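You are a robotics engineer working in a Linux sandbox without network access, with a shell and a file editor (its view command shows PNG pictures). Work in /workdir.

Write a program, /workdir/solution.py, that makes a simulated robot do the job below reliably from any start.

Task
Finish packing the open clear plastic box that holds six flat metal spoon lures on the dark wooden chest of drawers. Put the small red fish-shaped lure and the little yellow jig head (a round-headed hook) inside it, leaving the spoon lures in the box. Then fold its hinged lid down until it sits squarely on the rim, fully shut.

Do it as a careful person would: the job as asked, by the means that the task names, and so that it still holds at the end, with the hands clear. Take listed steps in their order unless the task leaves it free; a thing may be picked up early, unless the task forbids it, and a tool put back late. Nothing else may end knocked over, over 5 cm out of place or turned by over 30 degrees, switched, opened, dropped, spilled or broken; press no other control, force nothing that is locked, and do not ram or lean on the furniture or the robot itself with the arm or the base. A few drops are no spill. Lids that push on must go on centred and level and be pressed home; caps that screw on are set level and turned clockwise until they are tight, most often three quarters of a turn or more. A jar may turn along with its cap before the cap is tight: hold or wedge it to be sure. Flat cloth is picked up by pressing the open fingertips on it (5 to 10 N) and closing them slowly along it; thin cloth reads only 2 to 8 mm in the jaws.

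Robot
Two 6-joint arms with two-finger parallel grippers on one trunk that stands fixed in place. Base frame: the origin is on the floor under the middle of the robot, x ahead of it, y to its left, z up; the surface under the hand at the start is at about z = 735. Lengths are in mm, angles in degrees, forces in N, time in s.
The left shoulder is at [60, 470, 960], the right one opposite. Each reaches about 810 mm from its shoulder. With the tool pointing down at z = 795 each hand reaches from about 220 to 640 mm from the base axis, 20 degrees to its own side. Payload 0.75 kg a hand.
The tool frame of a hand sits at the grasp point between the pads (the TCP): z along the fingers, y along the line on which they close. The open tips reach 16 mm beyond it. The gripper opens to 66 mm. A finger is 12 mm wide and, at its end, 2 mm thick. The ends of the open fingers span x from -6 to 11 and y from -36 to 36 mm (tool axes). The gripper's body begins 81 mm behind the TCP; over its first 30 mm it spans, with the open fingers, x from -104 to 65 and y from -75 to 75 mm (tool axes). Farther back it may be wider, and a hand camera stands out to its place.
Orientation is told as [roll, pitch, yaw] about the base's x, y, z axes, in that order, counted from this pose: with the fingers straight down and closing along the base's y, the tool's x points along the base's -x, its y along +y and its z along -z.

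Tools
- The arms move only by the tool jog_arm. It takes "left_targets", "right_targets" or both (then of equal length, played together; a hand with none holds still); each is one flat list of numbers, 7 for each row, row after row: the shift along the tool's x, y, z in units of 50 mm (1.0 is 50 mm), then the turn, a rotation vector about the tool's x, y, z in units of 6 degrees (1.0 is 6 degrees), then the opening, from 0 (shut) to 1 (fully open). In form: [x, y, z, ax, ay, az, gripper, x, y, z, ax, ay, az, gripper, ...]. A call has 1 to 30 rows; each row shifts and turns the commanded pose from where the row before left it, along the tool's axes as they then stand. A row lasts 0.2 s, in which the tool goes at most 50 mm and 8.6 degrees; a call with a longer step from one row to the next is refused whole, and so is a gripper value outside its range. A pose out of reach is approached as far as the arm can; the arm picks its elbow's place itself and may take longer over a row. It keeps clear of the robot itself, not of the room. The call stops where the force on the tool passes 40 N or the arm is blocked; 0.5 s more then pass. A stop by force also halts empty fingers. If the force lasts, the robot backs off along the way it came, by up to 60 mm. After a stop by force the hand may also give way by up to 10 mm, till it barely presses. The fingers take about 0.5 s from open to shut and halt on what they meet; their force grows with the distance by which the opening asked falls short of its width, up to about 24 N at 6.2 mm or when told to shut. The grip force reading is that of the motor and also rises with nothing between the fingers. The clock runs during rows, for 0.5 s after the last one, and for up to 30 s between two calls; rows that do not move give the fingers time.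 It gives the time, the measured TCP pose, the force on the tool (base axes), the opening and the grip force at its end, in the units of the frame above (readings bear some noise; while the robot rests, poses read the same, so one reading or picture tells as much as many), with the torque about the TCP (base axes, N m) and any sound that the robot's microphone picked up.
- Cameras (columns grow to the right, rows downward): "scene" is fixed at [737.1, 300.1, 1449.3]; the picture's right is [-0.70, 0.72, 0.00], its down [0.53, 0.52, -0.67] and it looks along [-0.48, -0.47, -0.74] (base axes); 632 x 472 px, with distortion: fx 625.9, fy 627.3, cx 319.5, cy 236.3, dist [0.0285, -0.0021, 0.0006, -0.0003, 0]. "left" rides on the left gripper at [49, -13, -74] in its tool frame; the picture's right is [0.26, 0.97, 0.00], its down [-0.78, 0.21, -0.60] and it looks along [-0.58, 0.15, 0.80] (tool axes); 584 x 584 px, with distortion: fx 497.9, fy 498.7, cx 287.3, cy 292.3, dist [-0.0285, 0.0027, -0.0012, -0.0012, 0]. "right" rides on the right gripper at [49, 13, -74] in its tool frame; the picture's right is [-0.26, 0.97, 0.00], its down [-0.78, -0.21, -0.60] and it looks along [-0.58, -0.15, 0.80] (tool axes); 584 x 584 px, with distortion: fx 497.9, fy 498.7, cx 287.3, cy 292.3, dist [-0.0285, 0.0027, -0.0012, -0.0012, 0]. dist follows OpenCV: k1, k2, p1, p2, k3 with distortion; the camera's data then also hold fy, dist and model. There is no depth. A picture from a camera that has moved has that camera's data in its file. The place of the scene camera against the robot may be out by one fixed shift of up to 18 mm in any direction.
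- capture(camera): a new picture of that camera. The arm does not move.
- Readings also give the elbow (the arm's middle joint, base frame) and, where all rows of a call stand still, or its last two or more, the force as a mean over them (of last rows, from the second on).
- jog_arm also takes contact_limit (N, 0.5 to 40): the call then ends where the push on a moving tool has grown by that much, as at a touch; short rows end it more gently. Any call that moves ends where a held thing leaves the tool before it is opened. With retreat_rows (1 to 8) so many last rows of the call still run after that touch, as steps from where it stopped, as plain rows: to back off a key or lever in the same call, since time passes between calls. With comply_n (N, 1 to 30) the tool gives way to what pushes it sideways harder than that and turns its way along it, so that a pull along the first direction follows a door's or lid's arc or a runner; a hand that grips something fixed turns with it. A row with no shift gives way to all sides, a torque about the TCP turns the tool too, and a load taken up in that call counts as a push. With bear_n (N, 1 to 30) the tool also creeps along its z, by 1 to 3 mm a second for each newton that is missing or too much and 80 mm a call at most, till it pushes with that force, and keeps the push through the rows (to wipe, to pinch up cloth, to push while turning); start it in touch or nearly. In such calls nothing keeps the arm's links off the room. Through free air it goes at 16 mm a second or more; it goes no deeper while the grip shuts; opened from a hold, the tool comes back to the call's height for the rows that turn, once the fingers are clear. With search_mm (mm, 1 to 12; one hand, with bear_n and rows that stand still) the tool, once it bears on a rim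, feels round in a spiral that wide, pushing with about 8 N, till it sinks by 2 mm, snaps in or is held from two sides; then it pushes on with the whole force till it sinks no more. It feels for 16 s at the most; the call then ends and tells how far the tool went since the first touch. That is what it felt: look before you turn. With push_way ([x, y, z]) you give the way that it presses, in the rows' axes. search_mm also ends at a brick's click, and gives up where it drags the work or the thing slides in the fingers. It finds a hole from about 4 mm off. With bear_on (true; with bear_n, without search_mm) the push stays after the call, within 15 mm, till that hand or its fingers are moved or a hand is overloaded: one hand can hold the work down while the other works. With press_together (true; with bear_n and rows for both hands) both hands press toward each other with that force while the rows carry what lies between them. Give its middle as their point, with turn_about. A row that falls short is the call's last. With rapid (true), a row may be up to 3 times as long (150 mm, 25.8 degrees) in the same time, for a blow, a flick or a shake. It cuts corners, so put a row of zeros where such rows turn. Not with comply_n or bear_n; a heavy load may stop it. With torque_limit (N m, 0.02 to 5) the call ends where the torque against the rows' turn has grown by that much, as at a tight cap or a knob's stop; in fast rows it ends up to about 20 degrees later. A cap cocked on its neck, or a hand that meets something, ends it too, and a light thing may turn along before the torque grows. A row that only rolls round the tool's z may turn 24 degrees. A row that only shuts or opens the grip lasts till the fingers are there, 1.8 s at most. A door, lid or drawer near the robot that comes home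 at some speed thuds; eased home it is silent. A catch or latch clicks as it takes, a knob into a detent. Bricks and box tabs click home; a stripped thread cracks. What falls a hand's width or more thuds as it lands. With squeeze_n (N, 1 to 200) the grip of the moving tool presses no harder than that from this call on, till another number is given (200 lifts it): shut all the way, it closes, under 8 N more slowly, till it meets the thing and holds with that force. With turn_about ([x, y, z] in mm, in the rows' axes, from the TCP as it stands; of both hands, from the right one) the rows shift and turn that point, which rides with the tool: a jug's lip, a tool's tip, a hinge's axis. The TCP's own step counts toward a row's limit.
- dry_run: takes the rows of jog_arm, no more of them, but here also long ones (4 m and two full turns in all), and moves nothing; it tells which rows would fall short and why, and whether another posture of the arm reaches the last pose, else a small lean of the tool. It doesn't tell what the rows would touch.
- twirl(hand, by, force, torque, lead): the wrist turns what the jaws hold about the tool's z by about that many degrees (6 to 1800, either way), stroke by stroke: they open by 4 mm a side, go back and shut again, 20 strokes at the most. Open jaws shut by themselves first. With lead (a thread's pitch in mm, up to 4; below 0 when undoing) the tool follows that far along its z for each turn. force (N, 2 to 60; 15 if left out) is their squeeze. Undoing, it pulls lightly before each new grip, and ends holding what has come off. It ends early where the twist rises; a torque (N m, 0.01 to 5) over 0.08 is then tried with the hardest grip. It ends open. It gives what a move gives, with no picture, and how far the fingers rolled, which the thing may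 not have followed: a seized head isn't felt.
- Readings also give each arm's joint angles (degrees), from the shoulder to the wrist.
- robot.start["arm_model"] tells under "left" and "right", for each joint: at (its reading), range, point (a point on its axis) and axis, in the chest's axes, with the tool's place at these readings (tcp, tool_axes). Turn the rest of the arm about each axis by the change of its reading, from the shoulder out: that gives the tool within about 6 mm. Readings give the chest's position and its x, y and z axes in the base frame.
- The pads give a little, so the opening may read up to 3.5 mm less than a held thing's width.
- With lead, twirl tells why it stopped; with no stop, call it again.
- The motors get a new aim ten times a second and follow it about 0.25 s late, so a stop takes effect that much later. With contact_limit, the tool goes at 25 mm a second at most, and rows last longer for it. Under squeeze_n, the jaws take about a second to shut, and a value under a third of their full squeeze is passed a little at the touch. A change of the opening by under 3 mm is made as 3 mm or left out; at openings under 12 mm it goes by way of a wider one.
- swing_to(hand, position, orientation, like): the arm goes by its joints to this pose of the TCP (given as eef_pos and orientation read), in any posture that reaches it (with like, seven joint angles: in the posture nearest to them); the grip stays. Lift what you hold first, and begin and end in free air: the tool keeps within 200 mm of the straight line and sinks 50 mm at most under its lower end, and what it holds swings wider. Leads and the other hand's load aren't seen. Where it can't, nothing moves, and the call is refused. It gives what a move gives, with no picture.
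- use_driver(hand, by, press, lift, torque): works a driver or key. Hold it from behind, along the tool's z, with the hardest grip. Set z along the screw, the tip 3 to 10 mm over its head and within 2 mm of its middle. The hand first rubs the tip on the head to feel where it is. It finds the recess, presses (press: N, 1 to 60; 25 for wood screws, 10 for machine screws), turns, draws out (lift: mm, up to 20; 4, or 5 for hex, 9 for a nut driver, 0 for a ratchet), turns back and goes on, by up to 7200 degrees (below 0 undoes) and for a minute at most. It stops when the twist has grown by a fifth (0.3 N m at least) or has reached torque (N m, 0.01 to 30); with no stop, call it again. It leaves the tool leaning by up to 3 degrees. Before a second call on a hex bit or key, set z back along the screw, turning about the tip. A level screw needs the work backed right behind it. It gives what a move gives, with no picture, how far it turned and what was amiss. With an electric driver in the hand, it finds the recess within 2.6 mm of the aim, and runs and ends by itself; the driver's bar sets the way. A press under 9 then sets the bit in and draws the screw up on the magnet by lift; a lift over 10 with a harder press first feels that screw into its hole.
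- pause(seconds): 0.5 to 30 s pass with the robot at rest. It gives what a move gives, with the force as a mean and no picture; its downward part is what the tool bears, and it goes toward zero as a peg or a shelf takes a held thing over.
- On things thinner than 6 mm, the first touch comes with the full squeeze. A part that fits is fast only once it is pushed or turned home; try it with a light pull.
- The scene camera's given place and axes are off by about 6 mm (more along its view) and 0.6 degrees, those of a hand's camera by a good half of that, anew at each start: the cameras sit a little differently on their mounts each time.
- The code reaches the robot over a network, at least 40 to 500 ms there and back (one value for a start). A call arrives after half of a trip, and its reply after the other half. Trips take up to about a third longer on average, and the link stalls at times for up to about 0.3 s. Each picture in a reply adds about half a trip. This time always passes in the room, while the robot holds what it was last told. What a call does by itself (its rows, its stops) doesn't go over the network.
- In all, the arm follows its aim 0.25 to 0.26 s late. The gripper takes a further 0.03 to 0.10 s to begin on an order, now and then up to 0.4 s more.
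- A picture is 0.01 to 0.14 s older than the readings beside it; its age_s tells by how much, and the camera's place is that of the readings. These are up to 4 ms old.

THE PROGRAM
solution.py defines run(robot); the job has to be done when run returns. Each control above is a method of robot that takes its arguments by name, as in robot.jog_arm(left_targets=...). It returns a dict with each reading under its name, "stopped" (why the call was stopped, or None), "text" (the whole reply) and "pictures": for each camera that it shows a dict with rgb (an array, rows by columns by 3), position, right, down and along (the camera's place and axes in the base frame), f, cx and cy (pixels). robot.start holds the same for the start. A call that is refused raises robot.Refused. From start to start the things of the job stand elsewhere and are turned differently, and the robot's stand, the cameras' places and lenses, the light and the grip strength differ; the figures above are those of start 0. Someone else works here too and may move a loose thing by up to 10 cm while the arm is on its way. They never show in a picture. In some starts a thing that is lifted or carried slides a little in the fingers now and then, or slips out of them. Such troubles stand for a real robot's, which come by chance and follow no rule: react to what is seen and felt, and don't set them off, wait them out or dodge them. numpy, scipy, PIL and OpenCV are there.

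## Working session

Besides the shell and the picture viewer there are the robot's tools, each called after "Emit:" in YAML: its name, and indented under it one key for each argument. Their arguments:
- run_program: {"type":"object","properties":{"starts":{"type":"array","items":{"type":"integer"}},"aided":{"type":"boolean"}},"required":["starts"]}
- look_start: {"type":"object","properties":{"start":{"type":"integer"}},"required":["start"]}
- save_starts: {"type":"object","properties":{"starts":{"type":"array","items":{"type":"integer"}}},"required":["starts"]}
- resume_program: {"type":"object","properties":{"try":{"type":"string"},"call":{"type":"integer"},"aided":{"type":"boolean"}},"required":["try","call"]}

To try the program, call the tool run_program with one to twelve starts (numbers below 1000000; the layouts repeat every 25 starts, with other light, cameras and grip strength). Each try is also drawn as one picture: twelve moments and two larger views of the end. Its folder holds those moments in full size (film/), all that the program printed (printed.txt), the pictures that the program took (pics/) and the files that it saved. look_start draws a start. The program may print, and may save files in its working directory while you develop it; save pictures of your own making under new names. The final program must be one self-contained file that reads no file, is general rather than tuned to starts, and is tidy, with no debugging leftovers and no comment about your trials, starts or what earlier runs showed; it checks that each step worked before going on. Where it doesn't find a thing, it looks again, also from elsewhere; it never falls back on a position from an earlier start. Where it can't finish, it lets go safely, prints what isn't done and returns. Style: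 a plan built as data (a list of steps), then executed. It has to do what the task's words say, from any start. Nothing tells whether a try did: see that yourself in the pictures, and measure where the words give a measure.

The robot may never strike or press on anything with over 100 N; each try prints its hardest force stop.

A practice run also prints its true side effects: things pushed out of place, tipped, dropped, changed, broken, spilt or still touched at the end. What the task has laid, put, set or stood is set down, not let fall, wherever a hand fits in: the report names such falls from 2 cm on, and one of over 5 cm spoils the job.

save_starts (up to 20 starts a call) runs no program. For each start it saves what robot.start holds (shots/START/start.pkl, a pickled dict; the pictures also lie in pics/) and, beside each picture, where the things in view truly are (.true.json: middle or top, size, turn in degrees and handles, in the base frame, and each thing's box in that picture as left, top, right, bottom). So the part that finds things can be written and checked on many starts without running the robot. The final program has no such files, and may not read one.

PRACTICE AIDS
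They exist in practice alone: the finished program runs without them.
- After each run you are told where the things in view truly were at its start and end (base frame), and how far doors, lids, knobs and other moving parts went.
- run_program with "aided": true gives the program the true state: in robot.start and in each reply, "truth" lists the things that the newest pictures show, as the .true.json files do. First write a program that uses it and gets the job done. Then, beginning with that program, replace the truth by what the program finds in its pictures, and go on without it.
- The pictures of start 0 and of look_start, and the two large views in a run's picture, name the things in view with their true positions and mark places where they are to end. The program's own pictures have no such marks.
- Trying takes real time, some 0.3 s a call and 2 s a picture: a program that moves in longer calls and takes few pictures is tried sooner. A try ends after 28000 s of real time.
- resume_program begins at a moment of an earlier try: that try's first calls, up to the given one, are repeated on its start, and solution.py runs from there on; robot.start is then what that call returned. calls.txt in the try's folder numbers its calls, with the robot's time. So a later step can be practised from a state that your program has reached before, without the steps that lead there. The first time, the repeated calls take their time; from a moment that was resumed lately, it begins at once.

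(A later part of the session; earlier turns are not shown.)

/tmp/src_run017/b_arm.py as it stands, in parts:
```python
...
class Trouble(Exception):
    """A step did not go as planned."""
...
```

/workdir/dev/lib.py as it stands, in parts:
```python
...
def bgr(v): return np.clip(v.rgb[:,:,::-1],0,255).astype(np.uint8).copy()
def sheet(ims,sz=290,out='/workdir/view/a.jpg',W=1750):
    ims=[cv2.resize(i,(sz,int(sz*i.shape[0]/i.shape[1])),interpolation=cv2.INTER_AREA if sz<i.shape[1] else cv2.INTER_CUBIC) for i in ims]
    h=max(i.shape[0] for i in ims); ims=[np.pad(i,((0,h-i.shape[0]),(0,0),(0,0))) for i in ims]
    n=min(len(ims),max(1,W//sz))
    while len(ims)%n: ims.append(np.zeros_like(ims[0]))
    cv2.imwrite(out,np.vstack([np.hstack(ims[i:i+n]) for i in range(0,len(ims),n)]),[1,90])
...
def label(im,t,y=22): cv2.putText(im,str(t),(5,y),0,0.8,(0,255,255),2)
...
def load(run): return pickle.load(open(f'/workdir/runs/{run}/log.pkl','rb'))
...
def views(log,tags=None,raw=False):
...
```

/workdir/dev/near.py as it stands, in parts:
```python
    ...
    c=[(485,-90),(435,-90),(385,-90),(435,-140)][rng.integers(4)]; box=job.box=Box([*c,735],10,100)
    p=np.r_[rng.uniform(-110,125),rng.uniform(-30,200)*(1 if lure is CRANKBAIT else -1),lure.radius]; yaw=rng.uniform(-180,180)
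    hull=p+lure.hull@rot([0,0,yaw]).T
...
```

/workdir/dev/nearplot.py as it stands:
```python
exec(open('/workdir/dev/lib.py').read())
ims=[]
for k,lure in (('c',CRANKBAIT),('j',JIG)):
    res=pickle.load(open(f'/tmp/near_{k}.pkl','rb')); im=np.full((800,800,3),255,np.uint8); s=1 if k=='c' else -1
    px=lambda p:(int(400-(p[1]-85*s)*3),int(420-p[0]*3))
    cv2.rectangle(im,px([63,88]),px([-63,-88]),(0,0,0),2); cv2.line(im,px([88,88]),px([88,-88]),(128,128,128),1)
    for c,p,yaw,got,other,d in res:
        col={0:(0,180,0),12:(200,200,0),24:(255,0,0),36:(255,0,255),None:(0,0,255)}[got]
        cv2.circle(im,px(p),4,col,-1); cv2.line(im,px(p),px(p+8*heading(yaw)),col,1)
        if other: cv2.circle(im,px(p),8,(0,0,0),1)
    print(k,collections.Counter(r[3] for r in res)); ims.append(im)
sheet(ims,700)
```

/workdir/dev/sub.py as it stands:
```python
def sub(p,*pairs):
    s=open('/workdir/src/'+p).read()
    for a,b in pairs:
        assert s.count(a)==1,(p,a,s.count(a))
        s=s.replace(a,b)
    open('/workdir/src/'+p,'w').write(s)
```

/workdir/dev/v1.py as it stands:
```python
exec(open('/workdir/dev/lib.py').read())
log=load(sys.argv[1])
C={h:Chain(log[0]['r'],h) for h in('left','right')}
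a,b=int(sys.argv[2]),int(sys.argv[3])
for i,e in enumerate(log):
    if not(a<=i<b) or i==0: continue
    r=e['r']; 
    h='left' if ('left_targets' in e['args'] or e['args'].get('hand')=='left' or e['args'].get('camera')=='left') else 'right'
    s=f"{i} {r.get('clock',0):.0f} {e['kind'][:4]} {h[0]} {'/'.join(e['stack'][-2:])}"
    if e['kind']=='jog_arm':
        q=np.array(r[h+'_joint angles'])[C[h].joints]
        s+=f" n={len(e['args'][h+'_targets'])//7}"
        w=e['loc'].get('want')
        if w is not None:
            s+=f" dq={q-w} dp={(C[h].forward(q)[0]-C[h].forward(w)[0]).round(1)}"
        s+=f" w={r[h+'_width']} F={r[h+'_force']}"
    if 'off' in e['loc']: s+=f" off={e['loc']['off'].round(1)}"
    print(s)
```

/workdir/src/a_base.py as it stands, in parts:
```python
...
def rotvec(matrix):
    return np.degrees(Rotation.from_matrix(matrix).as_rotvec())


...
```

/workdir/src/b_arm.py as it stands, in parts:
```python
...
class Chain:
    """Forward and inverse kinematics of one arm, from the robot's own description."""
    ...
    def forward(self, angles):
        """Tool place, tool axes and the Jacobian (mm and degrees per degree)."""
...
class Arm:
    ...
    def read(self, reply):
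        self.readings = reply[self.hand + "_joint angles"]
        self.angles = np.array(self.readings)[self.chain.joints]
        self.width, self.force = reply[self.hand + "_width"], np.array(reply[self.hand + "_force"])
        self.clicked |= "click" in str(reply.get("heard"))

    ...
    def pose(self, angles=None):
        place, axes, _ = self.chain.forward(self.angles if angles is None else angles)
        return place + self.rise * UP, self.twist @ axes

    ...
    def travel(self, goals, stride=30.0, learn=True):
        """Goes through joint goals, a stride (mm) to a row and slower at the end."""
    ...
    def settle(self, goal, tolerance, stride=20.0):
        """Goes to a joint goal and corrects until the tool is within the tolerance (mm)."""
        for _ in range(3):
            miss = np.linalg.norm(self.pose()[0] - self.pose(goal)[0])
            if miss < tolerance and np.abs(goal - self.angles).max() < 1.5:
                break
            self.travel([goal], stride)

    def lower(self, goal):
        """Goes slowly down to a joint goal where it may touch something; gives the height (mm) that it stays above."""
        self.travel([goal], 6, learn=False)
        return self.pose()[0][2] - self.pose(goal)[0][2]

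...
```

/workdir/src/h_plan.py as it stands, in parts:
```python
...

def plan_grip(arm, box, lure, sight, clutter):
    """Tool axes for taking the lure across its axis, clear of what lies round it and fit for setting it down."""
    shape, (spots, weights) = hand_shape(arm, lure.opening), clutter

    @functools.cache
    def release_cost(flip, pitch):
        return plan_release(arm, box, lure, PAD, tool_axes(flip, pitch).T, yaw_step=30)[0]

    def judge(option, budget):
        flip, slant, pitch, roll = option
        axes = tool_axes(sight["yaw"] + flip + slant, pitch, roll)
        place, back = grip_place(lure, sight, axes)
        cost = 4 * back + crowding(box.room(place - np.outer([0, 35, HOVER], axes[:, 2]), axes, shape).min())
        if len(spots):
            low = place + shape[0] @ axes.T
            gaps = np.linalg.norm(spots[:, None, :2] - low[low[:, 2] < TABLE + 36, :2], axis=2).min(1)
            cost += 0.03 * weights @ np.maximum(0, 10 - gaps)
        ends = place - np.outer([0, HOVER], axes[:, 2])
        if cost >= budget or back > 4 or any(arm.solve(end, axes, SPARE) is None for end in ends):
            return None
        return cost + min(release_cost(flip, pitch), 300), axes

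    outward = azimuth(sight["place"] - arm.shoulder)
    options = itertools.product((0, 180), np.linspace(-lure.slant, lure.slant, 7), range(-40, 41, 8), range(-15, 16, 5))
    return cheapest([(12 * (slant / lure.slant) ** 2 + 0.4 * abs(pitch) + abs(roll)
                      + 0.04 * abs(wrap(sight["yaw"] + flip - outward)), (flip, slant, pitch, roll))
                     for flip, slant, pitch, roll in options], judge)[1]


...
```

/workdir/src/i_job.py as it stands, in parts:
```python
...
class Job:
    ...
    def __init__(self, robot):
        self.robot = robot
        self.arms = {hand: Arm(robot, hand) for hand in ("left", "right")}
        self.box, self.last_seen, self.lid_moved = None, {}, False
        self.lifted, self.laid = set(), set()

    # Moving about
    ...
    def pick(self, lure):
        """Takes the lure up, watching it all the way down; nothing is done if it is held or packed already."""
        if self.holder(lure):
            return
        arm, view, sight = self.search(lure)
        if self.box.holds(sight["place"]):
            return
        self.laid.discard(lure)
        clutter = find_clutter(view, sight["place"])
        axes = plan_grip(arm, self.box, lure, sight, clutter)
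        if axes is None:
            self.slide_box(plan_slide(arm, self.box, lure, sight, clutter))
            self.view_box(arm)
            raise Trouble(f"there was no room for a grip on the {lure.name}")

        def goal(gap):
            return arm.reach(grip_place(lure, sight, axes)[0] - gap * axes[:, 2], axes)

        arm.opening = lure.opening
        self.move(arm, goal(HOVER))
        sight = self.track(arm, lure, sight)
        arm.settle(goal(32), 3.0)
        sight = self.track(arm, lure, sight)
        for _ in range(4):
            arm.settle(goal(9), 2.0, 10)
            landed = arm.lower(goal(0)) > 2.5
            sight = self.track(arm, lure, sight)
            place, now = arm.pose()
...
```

Emit:
run_program:
  starts: [0,1,5,14,19,22]
  aided: true

```text
start 0: the program ran to its end; ended at 354 s after 173 calls; force stops 4, the hardest at 40 N; side effects: rig cabinet item was dropped, not set down; picture: runs/021_start0/film.png
truly, at the start (base frame, mm): red crankbait middle [444.0, 38.0, 744.0], turned -15.0 degrees; clear lure box top [485.0, -90.0, 738.0], turned -80.0 degrees; yellow jig head middle [414.0, -236.0, 744.0], turned -132.0 degrees; clear lure box lid middle [561.0, -77.0, 853.0], turned to 100.0 degrees (shut 0.0, open 110.0); line counter middle [480.0, -270.0, 754.0], turned 20.0 degrees; gold spoon lure middle [458.0, -136.0, 741.0], turned -80.0 degrees; silver spoon lure middle [443.0, -57.0, 741.0], turned -79.0 degrees; clear lure box middle [485.0, -90.0, 760.0], turned -80.0 degrees; gold spoon lure middle [492.0, -129.0, 741.0], turned -77.0 degrees; fishing magazine middle [470.0, -305.0, 737.0], turned -3.0 degrees; silver spoon lure middle [478.0, -50.0, 741.0], turned -81.0 degrees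; gold spoon lure middle [526.0, -123.0, 741.0], turned -81.0 degrees; silver spoon lure middle [513.0, -44.0, 741.0], turned -83.0 degrees; lip balm middle [523.0, -344.0, 747.0], turned -114.0 degrees; split shot tin lid middle [610.0, 65.0, 761.0], turned 0.0 degrees; split shot tin middle [610.0, 65.0, 750.0], turned 0.0 degrees
truly, at the end (base frame, mm): red crankbait middle [498.0, -47.0, 747.0], turned -82.0 degrees; clear lure box top [482.0, -66.0, 738.0], turned -81.0 degrees; yellow jig head middle [482.0, -194.0, 743.0], turned -146.0 degrees; clear lure box lid middle [558.0, -55.0, 853.0], turned to 100.1 degrees (shut 0.0, open 110.0); line counter middle [486.0, -266.0, 754.0], turned 17.0 degrees; yellow cap middle [451.0, -512.0, 774.0], turned -62.0 degrees; fishing magazine middle [475.0, -300.0, 737.0], turned -6.0 degrees; lip balm middle [526.0, -342.0, 747.0], turned -117.0 degrees; gold spoon lure middle [454.0, -111.0, 741.0], turned -81.0 degrees; gold spoon lure middle [487.0, -106.0, 741.0], turned -79.0 degrees; clear lure box middle [482.0, -66.0, 760.0], turned -81.0 degrees; gold spoon lure middle [522.0, -100.0, 741.0], turned -83.0 degrees; silver spoon lure middle [441.0, -32.0, 741.0], turned -80.0 degrees
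truly, parts that move: clear lure box lid turns from 0 (shut) to 110 (open) degrees: 100 at the start, 100 to 100.1 on the way, 100.1 at the end; camping lantern power button slides from 0 (shut) to 3 (open) mm: -0 at the start, -0 to -0 on the way, -0 at the end; top chest drawer slides from 0 (shut) to 285 (open) mm: 0 at the start, 0 to 0 on the way, 0 at the end
dropping red lure [-7. 99.  0.] 145
Trying to put the red lure into the box: dropped.
dropping jig head [   5. -107.    0.] 142
Trying to put the jig head into the box: dropped.
Trying to put the jig head into the box: there was no room for a grip on the jig head.
Trying to put the jig head into the box: the right arm stopped: stopped in row 3 (right hand): the force on the tool passed its limit at 40 N (the readings are from after the stop); the commanded pose is now the measured one.
Trying to put the jig head into the box: the right arm stopped: stopped in row 2 (right hand): the force on the tool passed its limit at 40 N (the readings are from after the stop); the commanded pose is now the measured one.
Trying to put the jig head into the box: the right arm stopped: stopped in row 3 (right hand): the force on the tool passed its limit at 40 N (the readings are from after the stop); the commanded pose is now the measured one.
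Trying to put the jig head into the box: the right arm stopped: stopped in row 3 (right hand): the force on the tool passed its limit at 40 N (the readings are from after the stop); the commanded pose is now the measured one.
Trying to put the jig head into the box: the jig head is not where it was.
Trying to put the jig head into the box: the jig head is not where it was.
Not done: put the jig head into the box; shut the lid

start 1: the program ran to its end; ended at 204 s after 113 calls; force stops 0; side effects: none; picture: runs/021_start1/film.png
truly, at the start (base frame, mm): red crankbait middle [361.0, 60.0, 744.0], turned 19.0 degrees; clear lure box top [385.0, -90.0, 738.0], turned -80.0 degrees; yellow jig head middle [313.0, -225.0, 744.0], turned -109.0 degrees; clear lure box lid middle [461.0, -77.0, 853.0], turned to 100.0 degrees (shut 0.0, open 110.0); silver spoon lure middle [343.0, -57.0, 741.0], turned -79.0 degrees; silver spoon lure middle [378.0, -50.0, 741.0], turned -81.0 degrees; clear lure box middle [385.0, -90.0, 760.0], turned -80.0 degrees; silver spoon lure middle [413.0, -44.0, 741.0], turned -83.0 degrees; split shot tin lid middle [510.0, 65.0, 761.0], turned 0.0 degrees; line counter middle [380.0, -270.0, 754.0], turned 20.0 degrees; gold spoon lure middle [358.0, -136.0, 741.0], turned -80.0 degrees; gold spoon lure middle [392.0, -129.0, 741.0], turned -77.0 degrees; camping lantern power button middle [561.0, 23.0, 791.0], slid to -0.0 (shut 0.0, open 3.0); split shot tin middle [510.0, 65.0, 750.0], turned 0.0 degrees; gold spoon lure middle [426.0, -123.0, 741.0], turned -81.0 degrees; fishing magazine middle [370.0, -305.0, 737.0], turned -3.0 degrees
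truly, at the end (base frame, mm): red crankbait middle [362.0, -68.0, 749.0], turned -74.0 degrees; clear lure box lid middle [383.0, -93.0, 787.0], turned to -0.0 degrees (shut 0.0, open 110.0); line counter middle [380.0, -270.0, 754.0], turned 20.0 degrees; fishing magazine middle [370.0, -305.0, 737.0], turned -3.0 degrees; lip balm middle [424.0, -344.0, 747.0], turned -115.0 degrees; yellow cap middle [351.0, -512.0, 774.0], turned -62.0 degrees; gold spoon lure middle [358.0, -137.0, 741.0], turned -80.0 degrees; gold spoon lure middle [391.0, -130.0, 741.0], turned -77.0 degrees; gold spoon lure middle [426.0, -125.0, 741.0], turned -82.0 degrees; clear lure box middle [385.0, -92.0, 760.0], turned -80.0 degrees; red owl figurine middle [600.0, -350.0, 782.0], turned -55.0 degrees; knots book middle [593.0, -480.0, 797.0], turned 84.0 degrees; pond life book middle [589.0, -480.0, 776.0], turned 88.0 degrees; silver spoon lure middle [343.0, -59.0, 741.0], turned -79.0 degrees; silver spoon lure middle [377.0, -50.0, 741.0], turned -81.0 degrees; wild game book middle [585.0, -480.0, 749.0], turned 92.0 degrees
truly, parts that move: clear lure box lid turns from 0 (shut) to 110 (open) degrees: 100 at the start, -0 to 100.1 on the way, -0 at the end; camping lantern power button slides from 0 (shut) to 3 (open) mm: -0 at the start, -0 to -0 on the way, -0 at the end; top chest drawer slides from 0 (shut) to 285 (open) mm: 0 at the start, 0 to 0 on the way, 0 at the end; black spinning reel crank turns from 0 (shut) to 360 (open) degrees: 0.5 at the start, 0.5 to 0.5 on the way, 0.5 at the end
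dropping red lure [-22.  98.   0.] 53
Trying to put the red lure into the box: dropped.
dropping jig head [ -26. -102.    0.] -58
Trying to put the jig head into the box: dropped.
Done: both lures are in the box and its lid is shut.

start 5: the program ran to its end; ended at 258 s after 129 calls; force stops 0; side effects: rig cabinet item tipped; picture: runs/021_start5/film.png
truly, at the start (base frame, mm): red crankbait middle [430.0, 71.0, 744.0], turned -14.0 degrees; clear lure box top [435.0, -90.0, 738.0], turned -80.0 degrees; yellow jig head middle [369.0, -301.0, 744.0], turned 98.0 degrees; clear lure box lid middle [511.0, -77.0, 853.0], turned to 100.0 degrees (shut 0.0, open 110.0); line counter middle [430.0, -270.0, 754.0], turned 20.0 degrees; gold spoon lure middle [408.0, -136.0, 741.0], turned -80.0 degrees; silver spoon lure middle [393.0, -57.0, 741.0], turned -79.0 degrees; clear lure box middle [435.0, -90.0, 760.0], turned -80.0 degrees; gold spoon lure middle [442.0, -129.0, 741.0], turned -77.0 degrees; silver spoon lure middle [428.0, -50.0, 741.0], turned -81.0 degrees; fishing magazine middle [420.0, -305.0, 737.0], turned -3.0 degrees; silver spoon lure middle [463.0, -44.0, 741.0], turned -83.0 degrees; gold spoon lure middle [476.0, -123.0, 741.0], turned -81.0 degrees; lip balm middle [473.0, -344.0, 747.0], turned -114.0 degrees; split shot tin lid middle [560.0, 65.0, 761.0], turned 0.0 degrees; split shot tin middle [560.0, 65.0, 750.0], turned 0.0 degrees
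truly, at the end (base frame, mm): red crankbait middle [430.0, -64.0, 745.0], turned -84.0 degrees; clear lure box top [450.0, -87.0, 738.0], turned -79.0 degrees; clear lure box lid middle [448.0, -87.0, 787.0], turned to -0.0 degrees (shut 0.0, open 110.0); line counter middle [430.0, -270.0, 754.0], turned 20.0 degrees; fishing magazine middle [420.0, -305.0, 737.0], turned -3.0 degrees; yellow cap middle [401.0, -512.0, 774.0], turned -62.0 degrees; lip balm middle [474.0, -344.0, 747.0], turned -114.0 degrees; gold spoon lure middle [424.0, -133.0, 741.0], turned -78.0 degrees; gold spoon lure middle [457.0, -126.0, 741.0], turned -76.0 degrees; clear lure box middle [450.0, -87.0, 760.0], turned -79.0 degrees; gold spoon lure middle [491.0, -119.0, 741.0], turned -80.0 degrees; silver spoon lure middle [404.0, -55.0, 741.0], turned -77.0 degrees; red owl figurine middle [650.0, -350.0, 782.0], turned -55.0 degrees; knots book middle [643.0, -480.0, 797.0], turned 84.0 degrees; pond life book middle [639.0, -480.0, 776.0], turned 88.0 degrees; silver spoon lure middle [447.0, -47.0, 741.0], turned -81.0 degrees
truly, parts that move: clear lure box lid turns from 0 (shut) to 110 (open) degrees: 100 at the start, -0 to 100 on the way, -0 at the end; camping lantern power button slides from 0 (shut) to 3 (open) mm: -0 at the start, -0 to -0 on the way, -0 at the end; top chest drawer slides from 0 (shut) to 285 (open) mm: 0 at the start, 0 to 0 on the way, 0 at the end; black spinning reel crank turns from 0 (shut) to 360 (open) degrees: 0.5 at the start, 0.5 to 0.5 on the way, 0.5 at the end
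dropping red lure [-44. 103.   0.] -151
Trying to put the red lure into the box: dropped.
dropping jig head [-80. -35.   0.] -77
Trying to put the jig head into the box: dropped.
Trying to put the jig head into the box: there was no room for a grip on the jig head.
Done: both lures are in the box and its lid is shut.

start 14: the program ran to its end; ended at 265 s after 127 calls; force stops 0; side effects: none; picture: runs/021_start14/film.png
truly, at the start (base frame, mm): red crankbait middle [390.0, 35.0, 744.0], turned -68.0 degrees; clear lure box top [435.0, -140.0, 738.0], turned -80.0 degrees; yellow jig head middle [359.0, -285.0, 744.0], turned -10.0 degrees; clear lure box lid middle [511.0, -127.0, 853.0], turned to 100.0 degrees (shut 0.0, open 110.0); line counter middle [430.0, -320.0, 754.0], turned 20.0 degrees; lip balm middle [473.0, -394.0, 747.0], turned -114.0 degrees; fishing magazine middle [420.0, -355.0, 737.0], turned -3.0 degrees; silver spoon lure middle [393.0, -107.0, 741.0], turned -79.0 degrees; silver spoon lure middle [428.0, -100.0, 741.0], turned -81.0 degrees; split shot tin lid middle [560.0, 15.0, 761.0], turned 0.0 degrees; silver spoon lure middle [463.0, -94.0, 741.0], turned -83.0 degrees; clear lure box middle [435.0, -140.0, 760.0], turned -80.0 degrees; split shot tin middle [560.0, 15.0, 750.0], turned 0.0 degrees; yellow cap middle [401.0, -562.0, 774.0], turned -62.0 degrees; camping lantern power button middle [611.0, -27.0, 791.0], slid to -0.0 (shut 0.0, open 3.0); red owl figurine middle [650.0, -400.0, 782.0], turned -55.0 degrees
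truly, at the end (base frame, mm): red crankbait middle [406.0, -85.0, 746.0], turned -84.0 degrees; clear lure box top [429.0, -113.0, 738.0], turned -78.0 degrees; clear lure box lid middle [427.0, -113.0, 787.0], turned to -0.0 degrees (shut 0.0, open 110.0); line counter middle [431.0, -319.0, 754.0], turned 19.0 degrees; fishing magazine middle [421.0, -354.0, 737.0], turned -4.0 degrees; lip balm middle [474.0, -394.0, 747.0], turned -115.0 degrees; yellow cap middle [401.0, -562.0, 774.0], turned -62.0 degrees; gold spoon lure middle [404.0, -159.0, 741.0], turned -78.0 degrees; gold spoon lure middle [437.0, -152.0, 741.0], turned -75.0 degrees; clear lure box middle [429.0, -113.0, 760.0], turned -78.0 degrees; silver spoon lure middle [384.0, -82.0, 741.0], turned -76.0 degrees; silver spoon lure middle [424.0, -72.0, 741.0], turned -79.0 degrees; red owl figurine middle [650.0, -400.0, 782.0], turned -55.0 degrees; silver spoon lure middle [456.0, -66.0, 741.0], turned -81.0 degrees; knots book middle [643.0, -530.0, 797.0], turned 84.0 degrees; boar skull middle [669.0, -247.0, 822.0], turned -62.0 degrees
truly, parts that move: clear lure box lid turns from 0 (shut) to 110 (open) degrees: 100 at the start, -0 to 100.1 on the way, -0 at the end; camping lantern power button slides from 0 (shut) to 3 (open) mm: -0 at the start, -0 to -0 on the way, -0 at the end; top chest drawer slides from 0 (shut) to 285 (open) mm: 0 at the start, 0 to 0 on the way, 0 at the end; black spinning reel crank turns from 0 (shut) to 360 (open) degrees: 0.5 at the start, 0.5 to 0.5 on the way, 0.5 at the end
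dropping red lure [-22. 106.   0.] 77
Trying to put the red lure into the box: dropped.
dropping jig head [-46. -90.   0.] 132
Trying to put the jig head into the box: dropped.
Trying to put the jig head into the box: there was no room for a grip on the jig head.
Done: both lures are in the box and its lid is shut.

start 19: the program ran to its end; ended at 313 s after 177 calls; force stops 0; side effects: tray crank on the floor; tray crank was dropped, not set down; picture: runs/021_start19/film.png
truly, at the start (base frame, mm): red crankbait middle [467.0, 52.0, 744.0], turned 131.0 degrees; clear lure box top [435.0, -90.0, 738.0], turned -80.0 degrees; yellow jig head middle [362.0, -324.0, 744.0], turned 16.0 degrees; clear lure box lid middle [511.0, -77.0, 853.0], turned to 100.0 degrees (shut 0.0, open 110.0); silver spoon lure middle [393.0, -57.0, 741.0], turned -79.0 degrees; silver spoon lure middle [428.0, -50.0, 741.0], turned -81.0 degrees; clear lure box middle [435.0, -90.0, 760.0], turned -80.0 degrees; silver spoon lure middle [463.0, -44.0, 741.0], turned -83.0 degrees; gold spoon lure middle [408.0, -136.0, 741.0], turned -80.0 degrees; split shot tin lid middle [560.0, 65.0, 761.0], turned 0.0 degrees; gold spoon lure middle [442.0, -129.0, 741.0], turned -77.0 degrees; gold spoon lure middle [476.0, -123.0, 741.0], turned -81.0 degrees; camping lantern power button middle [611.0, 23.0, 791.0], slid to -0.0 (shut 0.0, open 3.0); split shot tin middle [560.0, 65.0, 750.0], turned 0.0 degrees; line counter middle [430.0, -270.0, 754.0], turned 20.0 degrees; fishing magazine middle [420.0, -305.0, 737.0], turned -3.0 degrees
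truly, at the end (base frame, mm): clear lure box top [435.0, -90.0, 738.0], turned -80.0 degrees; yellow jig head middle [362.0, -324.0, 744.0], turned 16.0 degrees; clear lure box lid middle [511.0, -77.0, 853.0], turned to 100.0 degrees (shut 0.0, open 110.0); line counter middle [430.0, -270.0, 754.0], turned 20.0 degrees; fishing magazine middle [420.0, -305.0, 737.0], turned -3.0 degrees; yellow cap middle [401.0, -512.0, 774.0], turned -62.0 degrees; lip balm middle [473.0, -344.0, 747.0], turned -114.0 degrees; gold spoon lure middle [408.0, -136.0, 741.0], turned -80.0 degrees; gold spoon lure middle [442.0, -129.0, 741.0], turned -77.0 degrees; clear lure box middle [435.0, -90.0, 760.0], turned -80.0 degrees; gold spoon lure middle [476.0, -123.0, 741.0], turned -81.0 degrees; silver spoon lure middle [393.0, -57.0, 741.0], turned -79.0 degrees; silver spoon lure middle [428.0, -50.0, 741.0], turned -81.0 degrees; red owl figurine middle [650.0, -350.0, 782.0], turned -55.0 degrees; knots book middle [643.0, -480.0, 797.0], turned 84.0 degrees; pond life book middle [639.0, -480.0, 776.0], turned 88.0 degrees
truly, parts that move: clear lure box lid turns from 0 (shut) to 110 (open) degrees: 100 at the start, 100 to 100 on the way, 100 at the end; camping lantern power button slides from 0 (shut) to 3 (open) mm: -0 at the start, -0 to -0 on the way, -0 at the end; black spinning reel crank turns from 0 (shut) to 360 (open) degrees: 0.5 at the start, 0.5 to 0.5 on the way, 0.5 at the end; top chest drawer slides from 0 (shut) to 285 (open) mm: 0 at the start, 0 to 0 on the way, 0 at the end
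dropping red lure [-29.  92.   0.] -114
Trying to put the red lure into the box: dropped.
Trying to put the red lure into the box: the red lure does not show.
Trying to put the red lure into the box: the red lure does not show.
Trying to put the red lure into the box: the red lure does not show.
Trying to put the red lure into the box: the red lure does not show.
Trying to put the red lure into the box: the red lure does not show.
Trying to put the red lure into the box: the red lure does not show.
Trying to put the red lure into the box: the red lure does not show.
Not done: put the red lure into the box; put the jig head into the box; shut the lid

start 22: the program ran to its end; ended at 283 s after 168 calls; force stops 0; side effects: tray crank on the floor; tray crank was dropped, not set down; picture: runs/021_start22/film.png
truly, at the start (base frame, mm): red crankbait middle [508.0, 68.0, 744.0], turned -33.0 degrees; clear lure box top [485.0, -90.0, 738.0], turned -80.0 degrees; yellow jig head middle [410.0, -274.0, 744.0], turned -155.0 degrees; clear lure box lid middle [561.0, -77.0, 853.0], turned to 100.0 degrees (shut 0.0, open 110.0); silver spoon lure middle [443.0, -57.0, 741.0], turned -79.0 degrees; silver spoon lure middle [478.0, -50.0, 741.0], turned -81.0 degrees; clear lure box middle [485.0, -90.0, 760.0], turned -80.0 degrees; silver spoon lure middle [513.0, -44.0, 741.0], turned -83.0 degrees; gold spoon lure middle [458.0, -136.0, 741.0], turned -80.0 degrees; gold spoon lure middle [492.0, -129.0, 741.0], turned -77.0 degrees; split shot tin lid middle [610.0, 65.0, 761.0], turned 0.0 degrees; gold spoon lure middle [526.0, -123.0, 741.0], turned -81.0 degrees; split shot tin middle [610.0, 65.0, 750.0], turned 0.0 degrees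; camping lantern power button middle [661.0, 23.0, 791.0], slid to -0.0 (shut 0.0, open 3.0); camping lantern middle [700.0, 45.0, 836.0], turned -60.0 degrees; line counter middle [480.0, -270.0, 754.0], turned 20.0 degrees
truly, at the end (base frame, mm): red crankbait middle [349.0, 170.0, 8.0], turned 104.0 degrees; clear lure box top [485.0, -90.0, 738.0], turned -80.0 degrees; yellow jig head middle [410.0, -274.0, 744.0], turned -155.0 degrees; clear lure box lid middle [561.0, -77.0, 853.0], turned to 100.0 degrees (shut 0.0, open 110.0); line counter middle [480.0, -270.0, 754.0], turned 20.0 degrees; fishing magazine middle [470.0, -305.0, 737.0], turned -3.0 degrees; yellow cap middle [451.0, -512.0, 774.0], turned -62.0 degrees; lip balm middle [523.0, -344.0, 747.0], turned -114.0 degrees; gold spoon lure middle [458.0, -136.0, 741.0], turned -80.0 degrees; gold spoon lure middle [492.0, -129.0, 741.0], turned -77.0 degrees; clear lure box middle [485.0, -90.0, 760.0], turned -80.0 degrees; gold spoon lure middle [526.0, -123.0, 741.0], turned -81.0 degrees; silver spoon lure middle [443.0, -57.0, 741.0], turned -79.0 degrees; silver spoon lure middle [478.0, -50.0, 741.0], turned -81.0 degrees
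truly, parts that move: clear lure box lid turns from 0 (shut) to 110 (open) degrees: 100 at the start, 100 to 100 on the way, 100 at the end; camping lantern power button slides from 0 (shut) to 3 (open) mm: -0 at the start, -0 to -0 on the way, -0 at the end; black spinning reel crank turns from 0 (shut) to 360 (open) degrees: 0.5 at the start, 0.5 to 0.5 on the way, 0.5 at the end; top chest drawer slides from 0 (shut) to 285 (open) mm: 0 at the start, 0 to 0 on the way, 0 at the end
Trying to put the red lure into the box: the red lure is not where it was.
dropping red lure [-54.  99.   0.] -86
Trying to put the red lure into the box: dropped.
Trying to put the red lure into the box: the red lure does not show.
Trying to put the red lure into the box: the red lure does not show.
Trying to put the red lure into the box: the red lure does not show.
Trying to put the red lure into the box: the red lure does not show.
Trying to put the red lure into the box: the red lure does not show.
Trying to put the red lure into the box: the red lure does not show.
Not done: put the red lure into the box; put the jig head into the box; shut the lid
```

```bash
cd /workdir; python dev/ev.py 021 | cut -c1-400; python dev/v1.py 021_start0 88 175 | grep -v "capt" | cut -c1-170 | head -42; python - <<'E'
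exec(open('/workdir/dev/lib.py').read())
log=load('021_start0')
ims=[]
for i,e,h,v,p,R in views(log):
    if i>=88 and h!='scene':
        im=bgr(v); label(im,f"{i} {e['stack'][-1]}"); ims.append(im)
print(len(ims))
sheet(ims[:15],340)
E
```

```text
021_start0 | r [19 16 12] y-91 t0 | y [ -20 -126    8] y-155 t11 F0 lid [101.] thud@37; box@91:pick[-3. 23.]; STOP@104; STOP@117; STOP@137; STOP@159
021_start1 | r [-18  28  14] y-84 t19 | y [41 12  8] y24 t2 F16 lid [0.4] box@95:_drop[ 0. -2.]
021_start5 | r [-15  26  10] y-95 t144 | y [36 -4  6] y-12 t165 F10 lid [1.5] box@91:pick[15.  3.]
021_start14 | r [-17  32  11] y-96 t112 | y [30 -3  8] y-38 t2 F15 lid [1.3] box@89:pick[-6. 26.]
021_start19 | r [-100 -134 -727] y28 t89 | y [-113 -218    9] y6 t2 F0 lid [100.7] thud@40
021_start22 | r [ -89  280 -727] y94 t127 | y [-106 -168    9] y-165 t2 F0 lid [99.2] thud@49
88 192 jog_ r slide_box/move n=21 dq=[-0.12 -0.12  0.03  0.06 -0.1  -0.16] dp=[ 1.  -0.6  1. ] w=65.5 F=[-13.4, -5.7, 3.4]
90 194 jog_ r pick/slide_box n=7 dq=[-0.09 -0.03  0.22  0.19 -0.3  -0.1 ] dp=[ 0.2 -0.5 -0.6] w=65.5 F=[3.5, 1.0, 4.7]
91 198 jog_ r pick/slide_box n=13 dq=[-0.05  0.24  0.08  0.07 -0.09 -0.27] dp=[-0.6 -0.7 -2.5] w=65.5 F=[16.3, 9.7, -6.8]
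92 200 jog_ r slide_box/withdraw n=6 dq=[ 0.    0.1   0.12 -0.06 -0.41 -0.24] dp=[ 0.6 -0.2 -1.5] w=65.5 F=[4.1, 2.3, -8.6]
93 204 jog_ r view_box/move n=16 dq=[ 0.08 -0.06  0.12 -0.15 -0.01  0.14] dp=[-0.4 -0.2 -0. ] w=65.5 F=[1.6, 1.2, -8.1]
95 207 jog_ r search/move n=8 dq=[-0.14  0.02  0.12 -0.05 -0.28  0.09] dp=[ 1.  -0.8 -0.7] w=65.5 F=[15.1, 11.4, -1.9]
97 216 jog_ r pick/move n=15 dq=[ 0.08  0.74 -0.37  0.28  0.26 -0.38] dp=[-0.2  1.5 -3.8] w=28.6 F=[2.0, 0.9, 5.6]
99 218 jog_ r pick n=6 dq=[-0.07  0.15 -0.49 -1.1   0.33  0.86] dp=[1.3 1.  0.6] w=28.6 F=[-8.2, -5.4, 5.8]
101 220 jog_ r pick n=7 dq=[-0.43 -0.62 -0.07  0.02  0.2   0.37] dp=[ 4.3 -1.5  6.2] w=29.1 F=[-10.9, -11.6, 15.4]
102 222 jog_ r pick n=2 dq=[-0.33 -0.52  0.    0.8   0.   -0.63] dp=[ 4.2 -1.2  5.3] w=28.8 F=[-10.2, -13.2, 15.6]
103 223 jog_ r pick n=2 dq=[-0.23 -0.52 -0.1   0.82 -0.1  -0.33] dp=[ 4.5 -0.4  5.7] w=28.6 F=[-10.5, -11.2, 16.2]
104 224 jog_ r pick n=6 dq=[-0.71 -1.98  0.91 -1.33  0.18  1.05] dp=[ 3.2 -5.1 12.9] w=29.2 F=[1.4, -1.0, 2.7]
105 226 jog_ r back_off/withdraw n=7 dq=[ 0.   -1.04 -0.05 -0.03  0.22 -0.3 ] dp=[1.8 1.6 9.8] w=28.6 F=[11.5, 6.0, -9.0]
106 227 swin r back_off/withdraw
107 231 jog_ r search/move n=15 dq=[ 0.48 -0.06  0.03 -0.27  0.2   0.07] dp=[-2.5  1.9  0.4] w=65.5 F=[0.4, -0.4, -7.7]
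109 240 jog_ r pick/move n=15 dq=[ 0.23 -0.13  0.09 -0.21 -0.47  0.76] dp=[-0.3  0.3  0. ] w=28.6 F=[12.0, 5.0, -8.0]
111 242 jog_ r pick n=6 dq=[ 0.38  0.52  0.19  0.89 -0.15 -0.49] dp=[-3.5  1.5 -4.8] w=28.6 F=[-8.0, -5.1, 7.1]
112 244 jog_ r pick n=2 dq=[-0.02  0.12 -0.01 -0.41 -0.15  0.21] dp=[-0.2 -0.9 -1.4] w=28.6 F=[-1.1, 1.3, -8.3]
114 246 jog_ r pick n=7 dq=[-0.34 -0.67  0.23 -1.2   0.14  0.94] dp=[ 1.2 -2.5  4.2] w=29.2 F=[-17.9, -15.9, 20.2]
115 247 jog_ r pick n=2 dq=[-0.34 -0.57 -0.07 -1.6   0.1   1.14] dp=[ 2.5 -2.   4.4] w=29.5 F=[-22.5, -17.3, 23.1]
116 248 jog_ r pick n=2 dq=[-0.34 -0.57  0.   -0.9   0.24  0.64] dp=[ 2.3 -1.5  4.7] w=29.5 F=[-17.9, -18.2, 25.4]
117 249 jog_ r pick n=6 dq=[-0.72 -2.13  1.31 -2.16  0.51  1.73] dp=[-0.3 -5.8 11.9] w=28.9 F=[-0.6, -1.3, 0.9]
118 252 jog_ r back_off/withdraw n=7 dq=[-0.1  -0.87 -0.01  1.27 -0.03 -1.73] dp=[3.2 1.4 9.1] w=28.6 F=[10.7, 6.5, -9.2]
119 252 swin r back_off/withdraw
120 256 jog_ r search/move n=15 dq=[ 0.66 -0.28  0.22  0.62 -0.17 -0.64] dp=[-4.9  5.6  1.1] w=65.5 F=[-0.2, -0.4, -8.8]
122 265 jog_ r pick/move n=13 dq=[-0.05  0.1   0.28  1.35 -0.34 -1.33] dp=[-0.2  0.1 -1.1] w=28.6 F=[12.9, 5.6, -6.9]
124 267 jog_ r pick n=5 dq=[ 0.36  1.14 -0.07  0.53  0.08 -0.41] dp=[-4.7  1.8 -9. ] w=28.6 F=[-8.7, -5.7, 6.9]
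125 269 jog_ r pick n=4 dq=[ 0.06  0.24 -0.2  -0.47  0.    0.39] dp=[ 0.1  0.2 -1.4] w=28.6 F=[1.1, -0.4, -8.9]
127 271 jog_ r pick n=6 dq=[ 0.11  0.42 -0.28  0.16  0.18  0.04] dp=[-0.7  1.4 -2.3] w=28.3 F=[-10.9, -7.3, 9.6]
128 272 jog_ r pick n=2 dq=[ 0.11  0.32 -0.28 -0.64 -0.02  0.8 ] dp=[ 0.   0.5 -1.9] w=28.6 F=[5.8, 4.1, -10.2]
129 274 jog_ r pick n=3 dq=[-0.09 -0.34  0.07 -0.24  0.12  0.07] dp=[ 0.6 -0.4  2.4] w=29.2 F=[-19.5, -12.9, 17.2]
131 275 jog_ r pick n=2 dq=[ 0.   -0.03  0.22  0.96  0.07 -0.9 ] dp=[-1.2  0.4 -0.2] w=28.6 F=[-14.3, -8.9, 8.7] off=[-4.3 -3.4 14.6]
132 277 jog_ r pick n=5 dq=[-0.55 -0.98  0.22 -0.17  0.88 -0.04] dp=[ 1.8 -2.3  7.4] w=29.5 F=[-19.6, -19.8, 25.4] off=[-4.3 -3.4 14.6]
134 278 jog_ r pick n=2 dq=[-0.32 -0.19 -0.1  -0.22  0.42  0.54] dp=[ 1.4 -1.5  1.9] w=29.8 F=[-17.9, -16.1, 19.5] off=[ 1.3  1.9 14.6]
135 280 jog_ r pick n=2 dq=[-0.22 -0.19 -0.2  -0.42  0.42 -0.06] dp=[ 1.5 -0.6  2.3] w=29.2 F=[-18.0, -15.9, 17.8] off=[ 1.3  1.9 14.6]
136 281 jog_ r pick n=2 dq=[-0.12 -0.19 -0.19  0.08 -0.08  0.3 ] dp=[2.7 0.1 2.7] w=28.9 F=[-0.5, -6.4, 14.8] off=[ 1.3  1.9 14.6]
137 282 jog_ r pick n=5 dq=[-0.41 -1.64  0.74 -1.3   0.31  0.94] dp=[ 1.5 -3.6 10.4] w=28.6 F=[-1.1, -1.0, -0.4] off=[ 1.3  1.9 14.6]
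138 284 jog_ r back_off/withdraw n=7 dq=[ 0.   -1.11  0.1   1.77  0.11 -1.93] dp=[ 1.3  3.5 10.9] w=28.6 F=[12.2, 6.6, -8.7]
139 285 swin r back_off/withdraw
140 289 jog_ r search/move n=13 dq=[ 0.35 -0.25  0.04  0.44  0.11 -0.19] dp=[-2.9  3.2  1.8] w=65.5 F=[1.4, -1.1, -8.9]
142 297 jog_ r pick/move n=13 dq=[-0.16 -0.26 -0.08 -0.1   0.05  0.09] dp=[ 1.6 -0.7  2.4] w=28.6 F=[11.0, 6.0, -4.9]
144 300 jog_ r pick n=6 dq=[ 0.23  0.71 -0.12  0.6  -0.52 -0.14] dp=[-0.5  0.9 -4.9] w=28.6 F=[-9.1, -4.8, 7.3]
23
```

View /workdir/view/a.jpg

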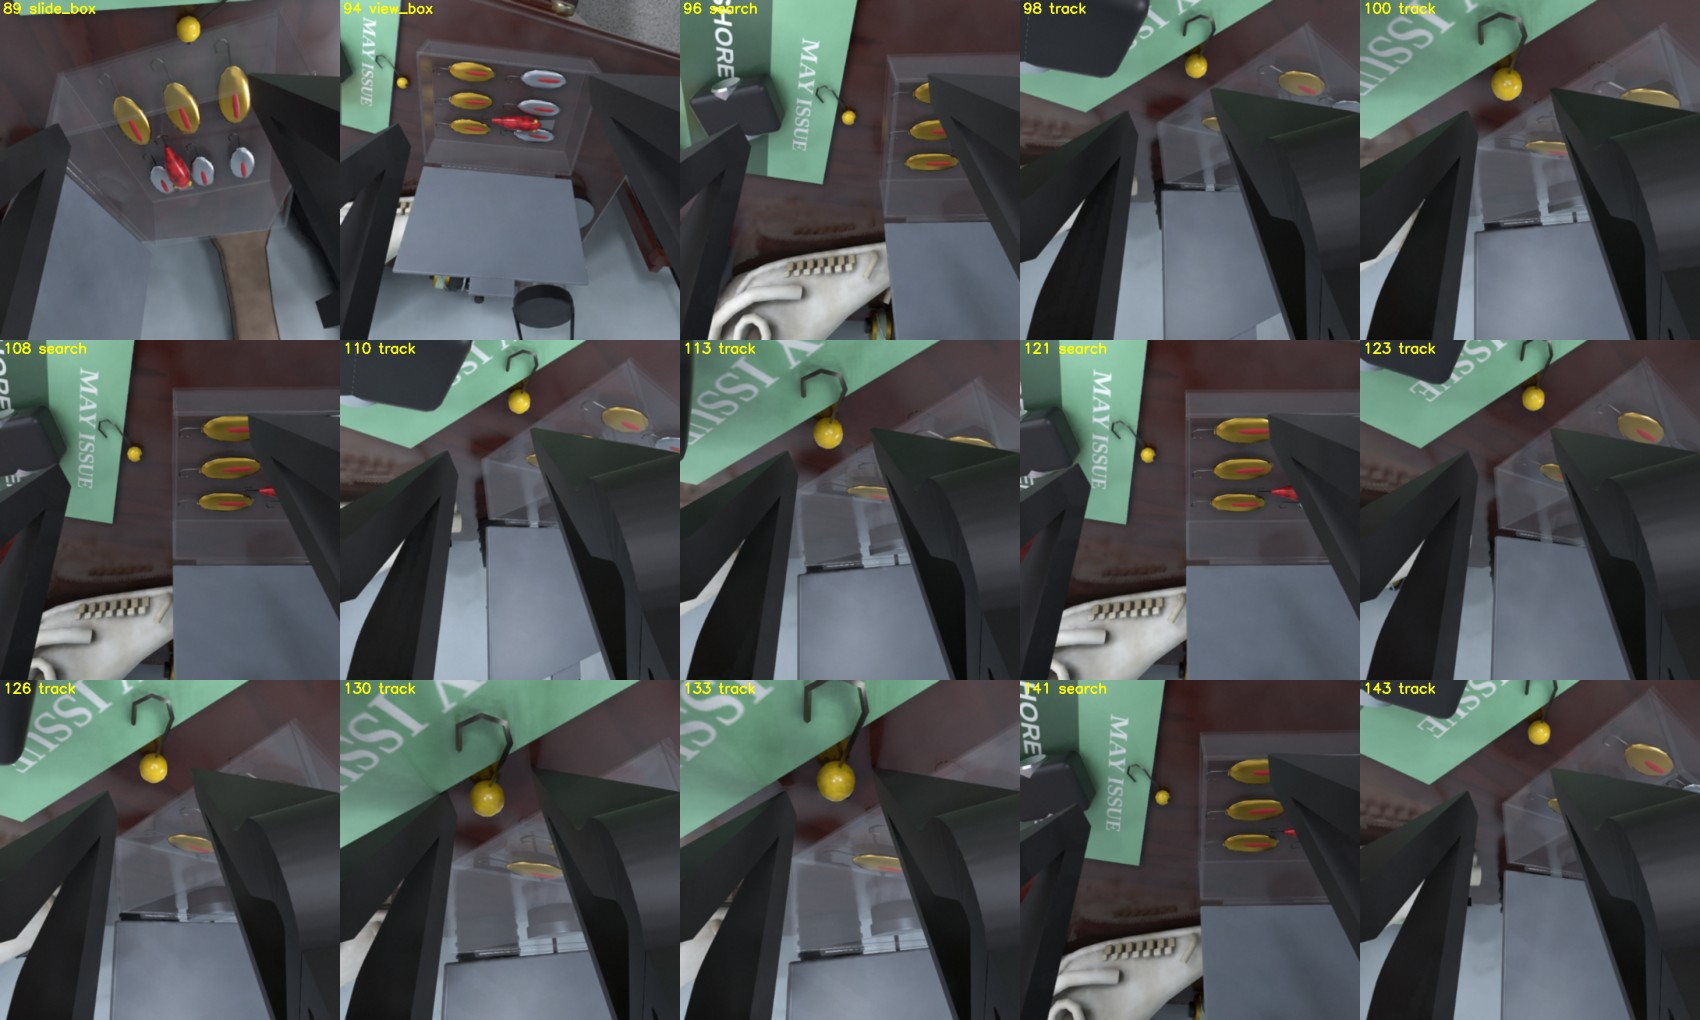

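```bash
cd /workdir; python - <<'E'
exec(open('dev/sub.py').read())
sub('h_plan.py',
('range(-40, 41, 8), range(-15, 16, 5))','range(-24, 25, 8), range(-15, 16, 5))'),
('''def plan_grip(arm, box, lure, sight, clutter):
    """Tool axes for taking the lure across its axis, clear of what lies round it and fit for setting it down."""
''','''def plan_grip(arm, box, lure, sight, clutter, failed=()):
    """Tool axes for taking the lure across its axis, clear of what lies round it and fit for setting it down.

    They differ, if they can, from the axes that have failed.
    """
'''),
('''        if len(spots):
''','''        cost += sum(max(0, 20 - np.linalg.norm(rotvec(axes.T @ other))) for other in failed)
        if len(spots):
'''))
sub('b_arm.py',
('''        """Goes to a joint goal and corrects until the tool is within the tolerance (mm)."""
        for _ in range(3):
            miss = np.linalg.norm(self.pose()[0] - self.pose(goal)[0])
            if miss < tolerance and np.abs(goal - self.angles).max() < 1.5:
                break
            self.travel([goal], stride)
''','''        """Goes to a joint goal and corrects until the tool is within the tolerance (mm)."""
        def miss():
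            return np.linalg.norm(self.pose()[0] - self.pose(goal)[0])

        for _ in range(3):
            if miss() < tolerance and np.abs(goal - self.angles).max() < 1.5:
                break
            self.travel([goal], stride)
        if miss() > tolerance + 4:
            raise Trouble(f"something is in the {self.hand} hand's way")
'''))
sub('i_job.py',
('''        self.lifted, self.laid = set(), set()
''','''        self.lifted, self.laid, self.tried_grips = set(), set(), []
'''),
('''        axes = plan_grip(arm, self.box, lure, sight, clutter)
''','''        failed = [axes for place, axes in self.tried_grips if np.linalg.norm(place - sight["place"]) < 15]
        axes = plan_grip(arm, self.box, lure, sight, clutter, failed)
'''),
('''        arm.opening = lure.opening
''','''        self.tried_grips.append((sight["place"], axes))
        arm.opening = lure.opening
'''))
E
cat > dev/settles.py <<'E'
exec(open('/workdir/dev/lib.py').read())
# last miss of each run of corrections
big=[]
for d in sorted(glob.glob('/workdir/runs/01[5-9]_*')+glob.glob('/workdir/runs/02*')):
    run=os.path.basename(d)
    if not os.path.exists(d+'/log.pkl'): continue
    log=load(run); C={h:Chain(log[0]['r'],h) for h in('left','right')}
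    rows=[]
    for i,e in enumerate(log):
        if e['kind']!='jog_arm' or e['stack'][-1] not in('pick','put','_drop','press_lid','slide_box') or not e['loc'].get('learn'): continue
        h='left' if 'left_targets' in e['args'] else 'right'; q=np.array(e['r'][h+'_joint angles'])[C[h].joints]
        rows.append((i,e['stack'][-1],np.linalg.norm(C[h].forward(q)[0]-C[h].forward(e['loc']['want'])[0])))
    for k in range(2,len(rows)):
        if rows[k][0]-rows[k-2][0]==2 and rows[k][2]>3: big.append((run,*rows[k]))
for b in big: print(b[0],b[1],b[2],round(b[3],1))
E
python dev/settles.py; export OMP_NUM_THREADS=1 OPENBLAS_NUM_THREADS=1; sed -i 's/rng.uniform(-110,125)/rng.uniform(-100,110)/; s/rng.uniform(-30,200)/rng.uniform(0,150)/' dev/near.py; (python dev/near.py c 1 250 & python dev/near.py j 2 250; wait); python dev/nearplot.py
```

```text
015_start20 100 press_lid 3.7
015_start21 43 put 5.3
015_start21 44 put 3.7
015_start22 43 put 3.8
016_start100 40 put 3.4
016_start100 41 put 3.5
016_start104 40 put 3.2
016_start104 41 put 5.9
016_start106 45 put 3.5
016_start121 48 put 4.0
016_start121 49 put 4.8
016_start121 50 put 3.8
017_start104 40 put 4.3
017_start104 41 put 4.4
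017_start104 87 press_lid 3.2
017_start111 49 put 4.0
017_start123 44 put 8.7
018_start200 42 put 3.1
018_start200 118 pick 14.0
018_start202 42 put 7.7
018_start202 43 put 6.2
018_start202 44 put 5.2
018_start202 83 press_lid 7.2
018_start203 46 put 3.4
018_start203 47 put 3.2
018_start210 48 put 5.9
018_start216 39 put 8.3
018_start216 40 put 7.1
018_start216 41 put 12.5
018_start217 41 put 3.4
018_start217 80 put 3.6
021_start0 59 put 5.1
021_start0 103 pick 7.3
021_start0 116 pick 5.5
021_start0 136 pick 3.8
021_start0 158 pick 3.4
021_start14 57 put 4.1
021_start14 58 put 4.9
c Counter({0: 155, None: 50, 12: 31, 24: 11, 36: 3})
j Counter({0: 125, None: 73, 12: 37, 24: 13, 36: 2})
```

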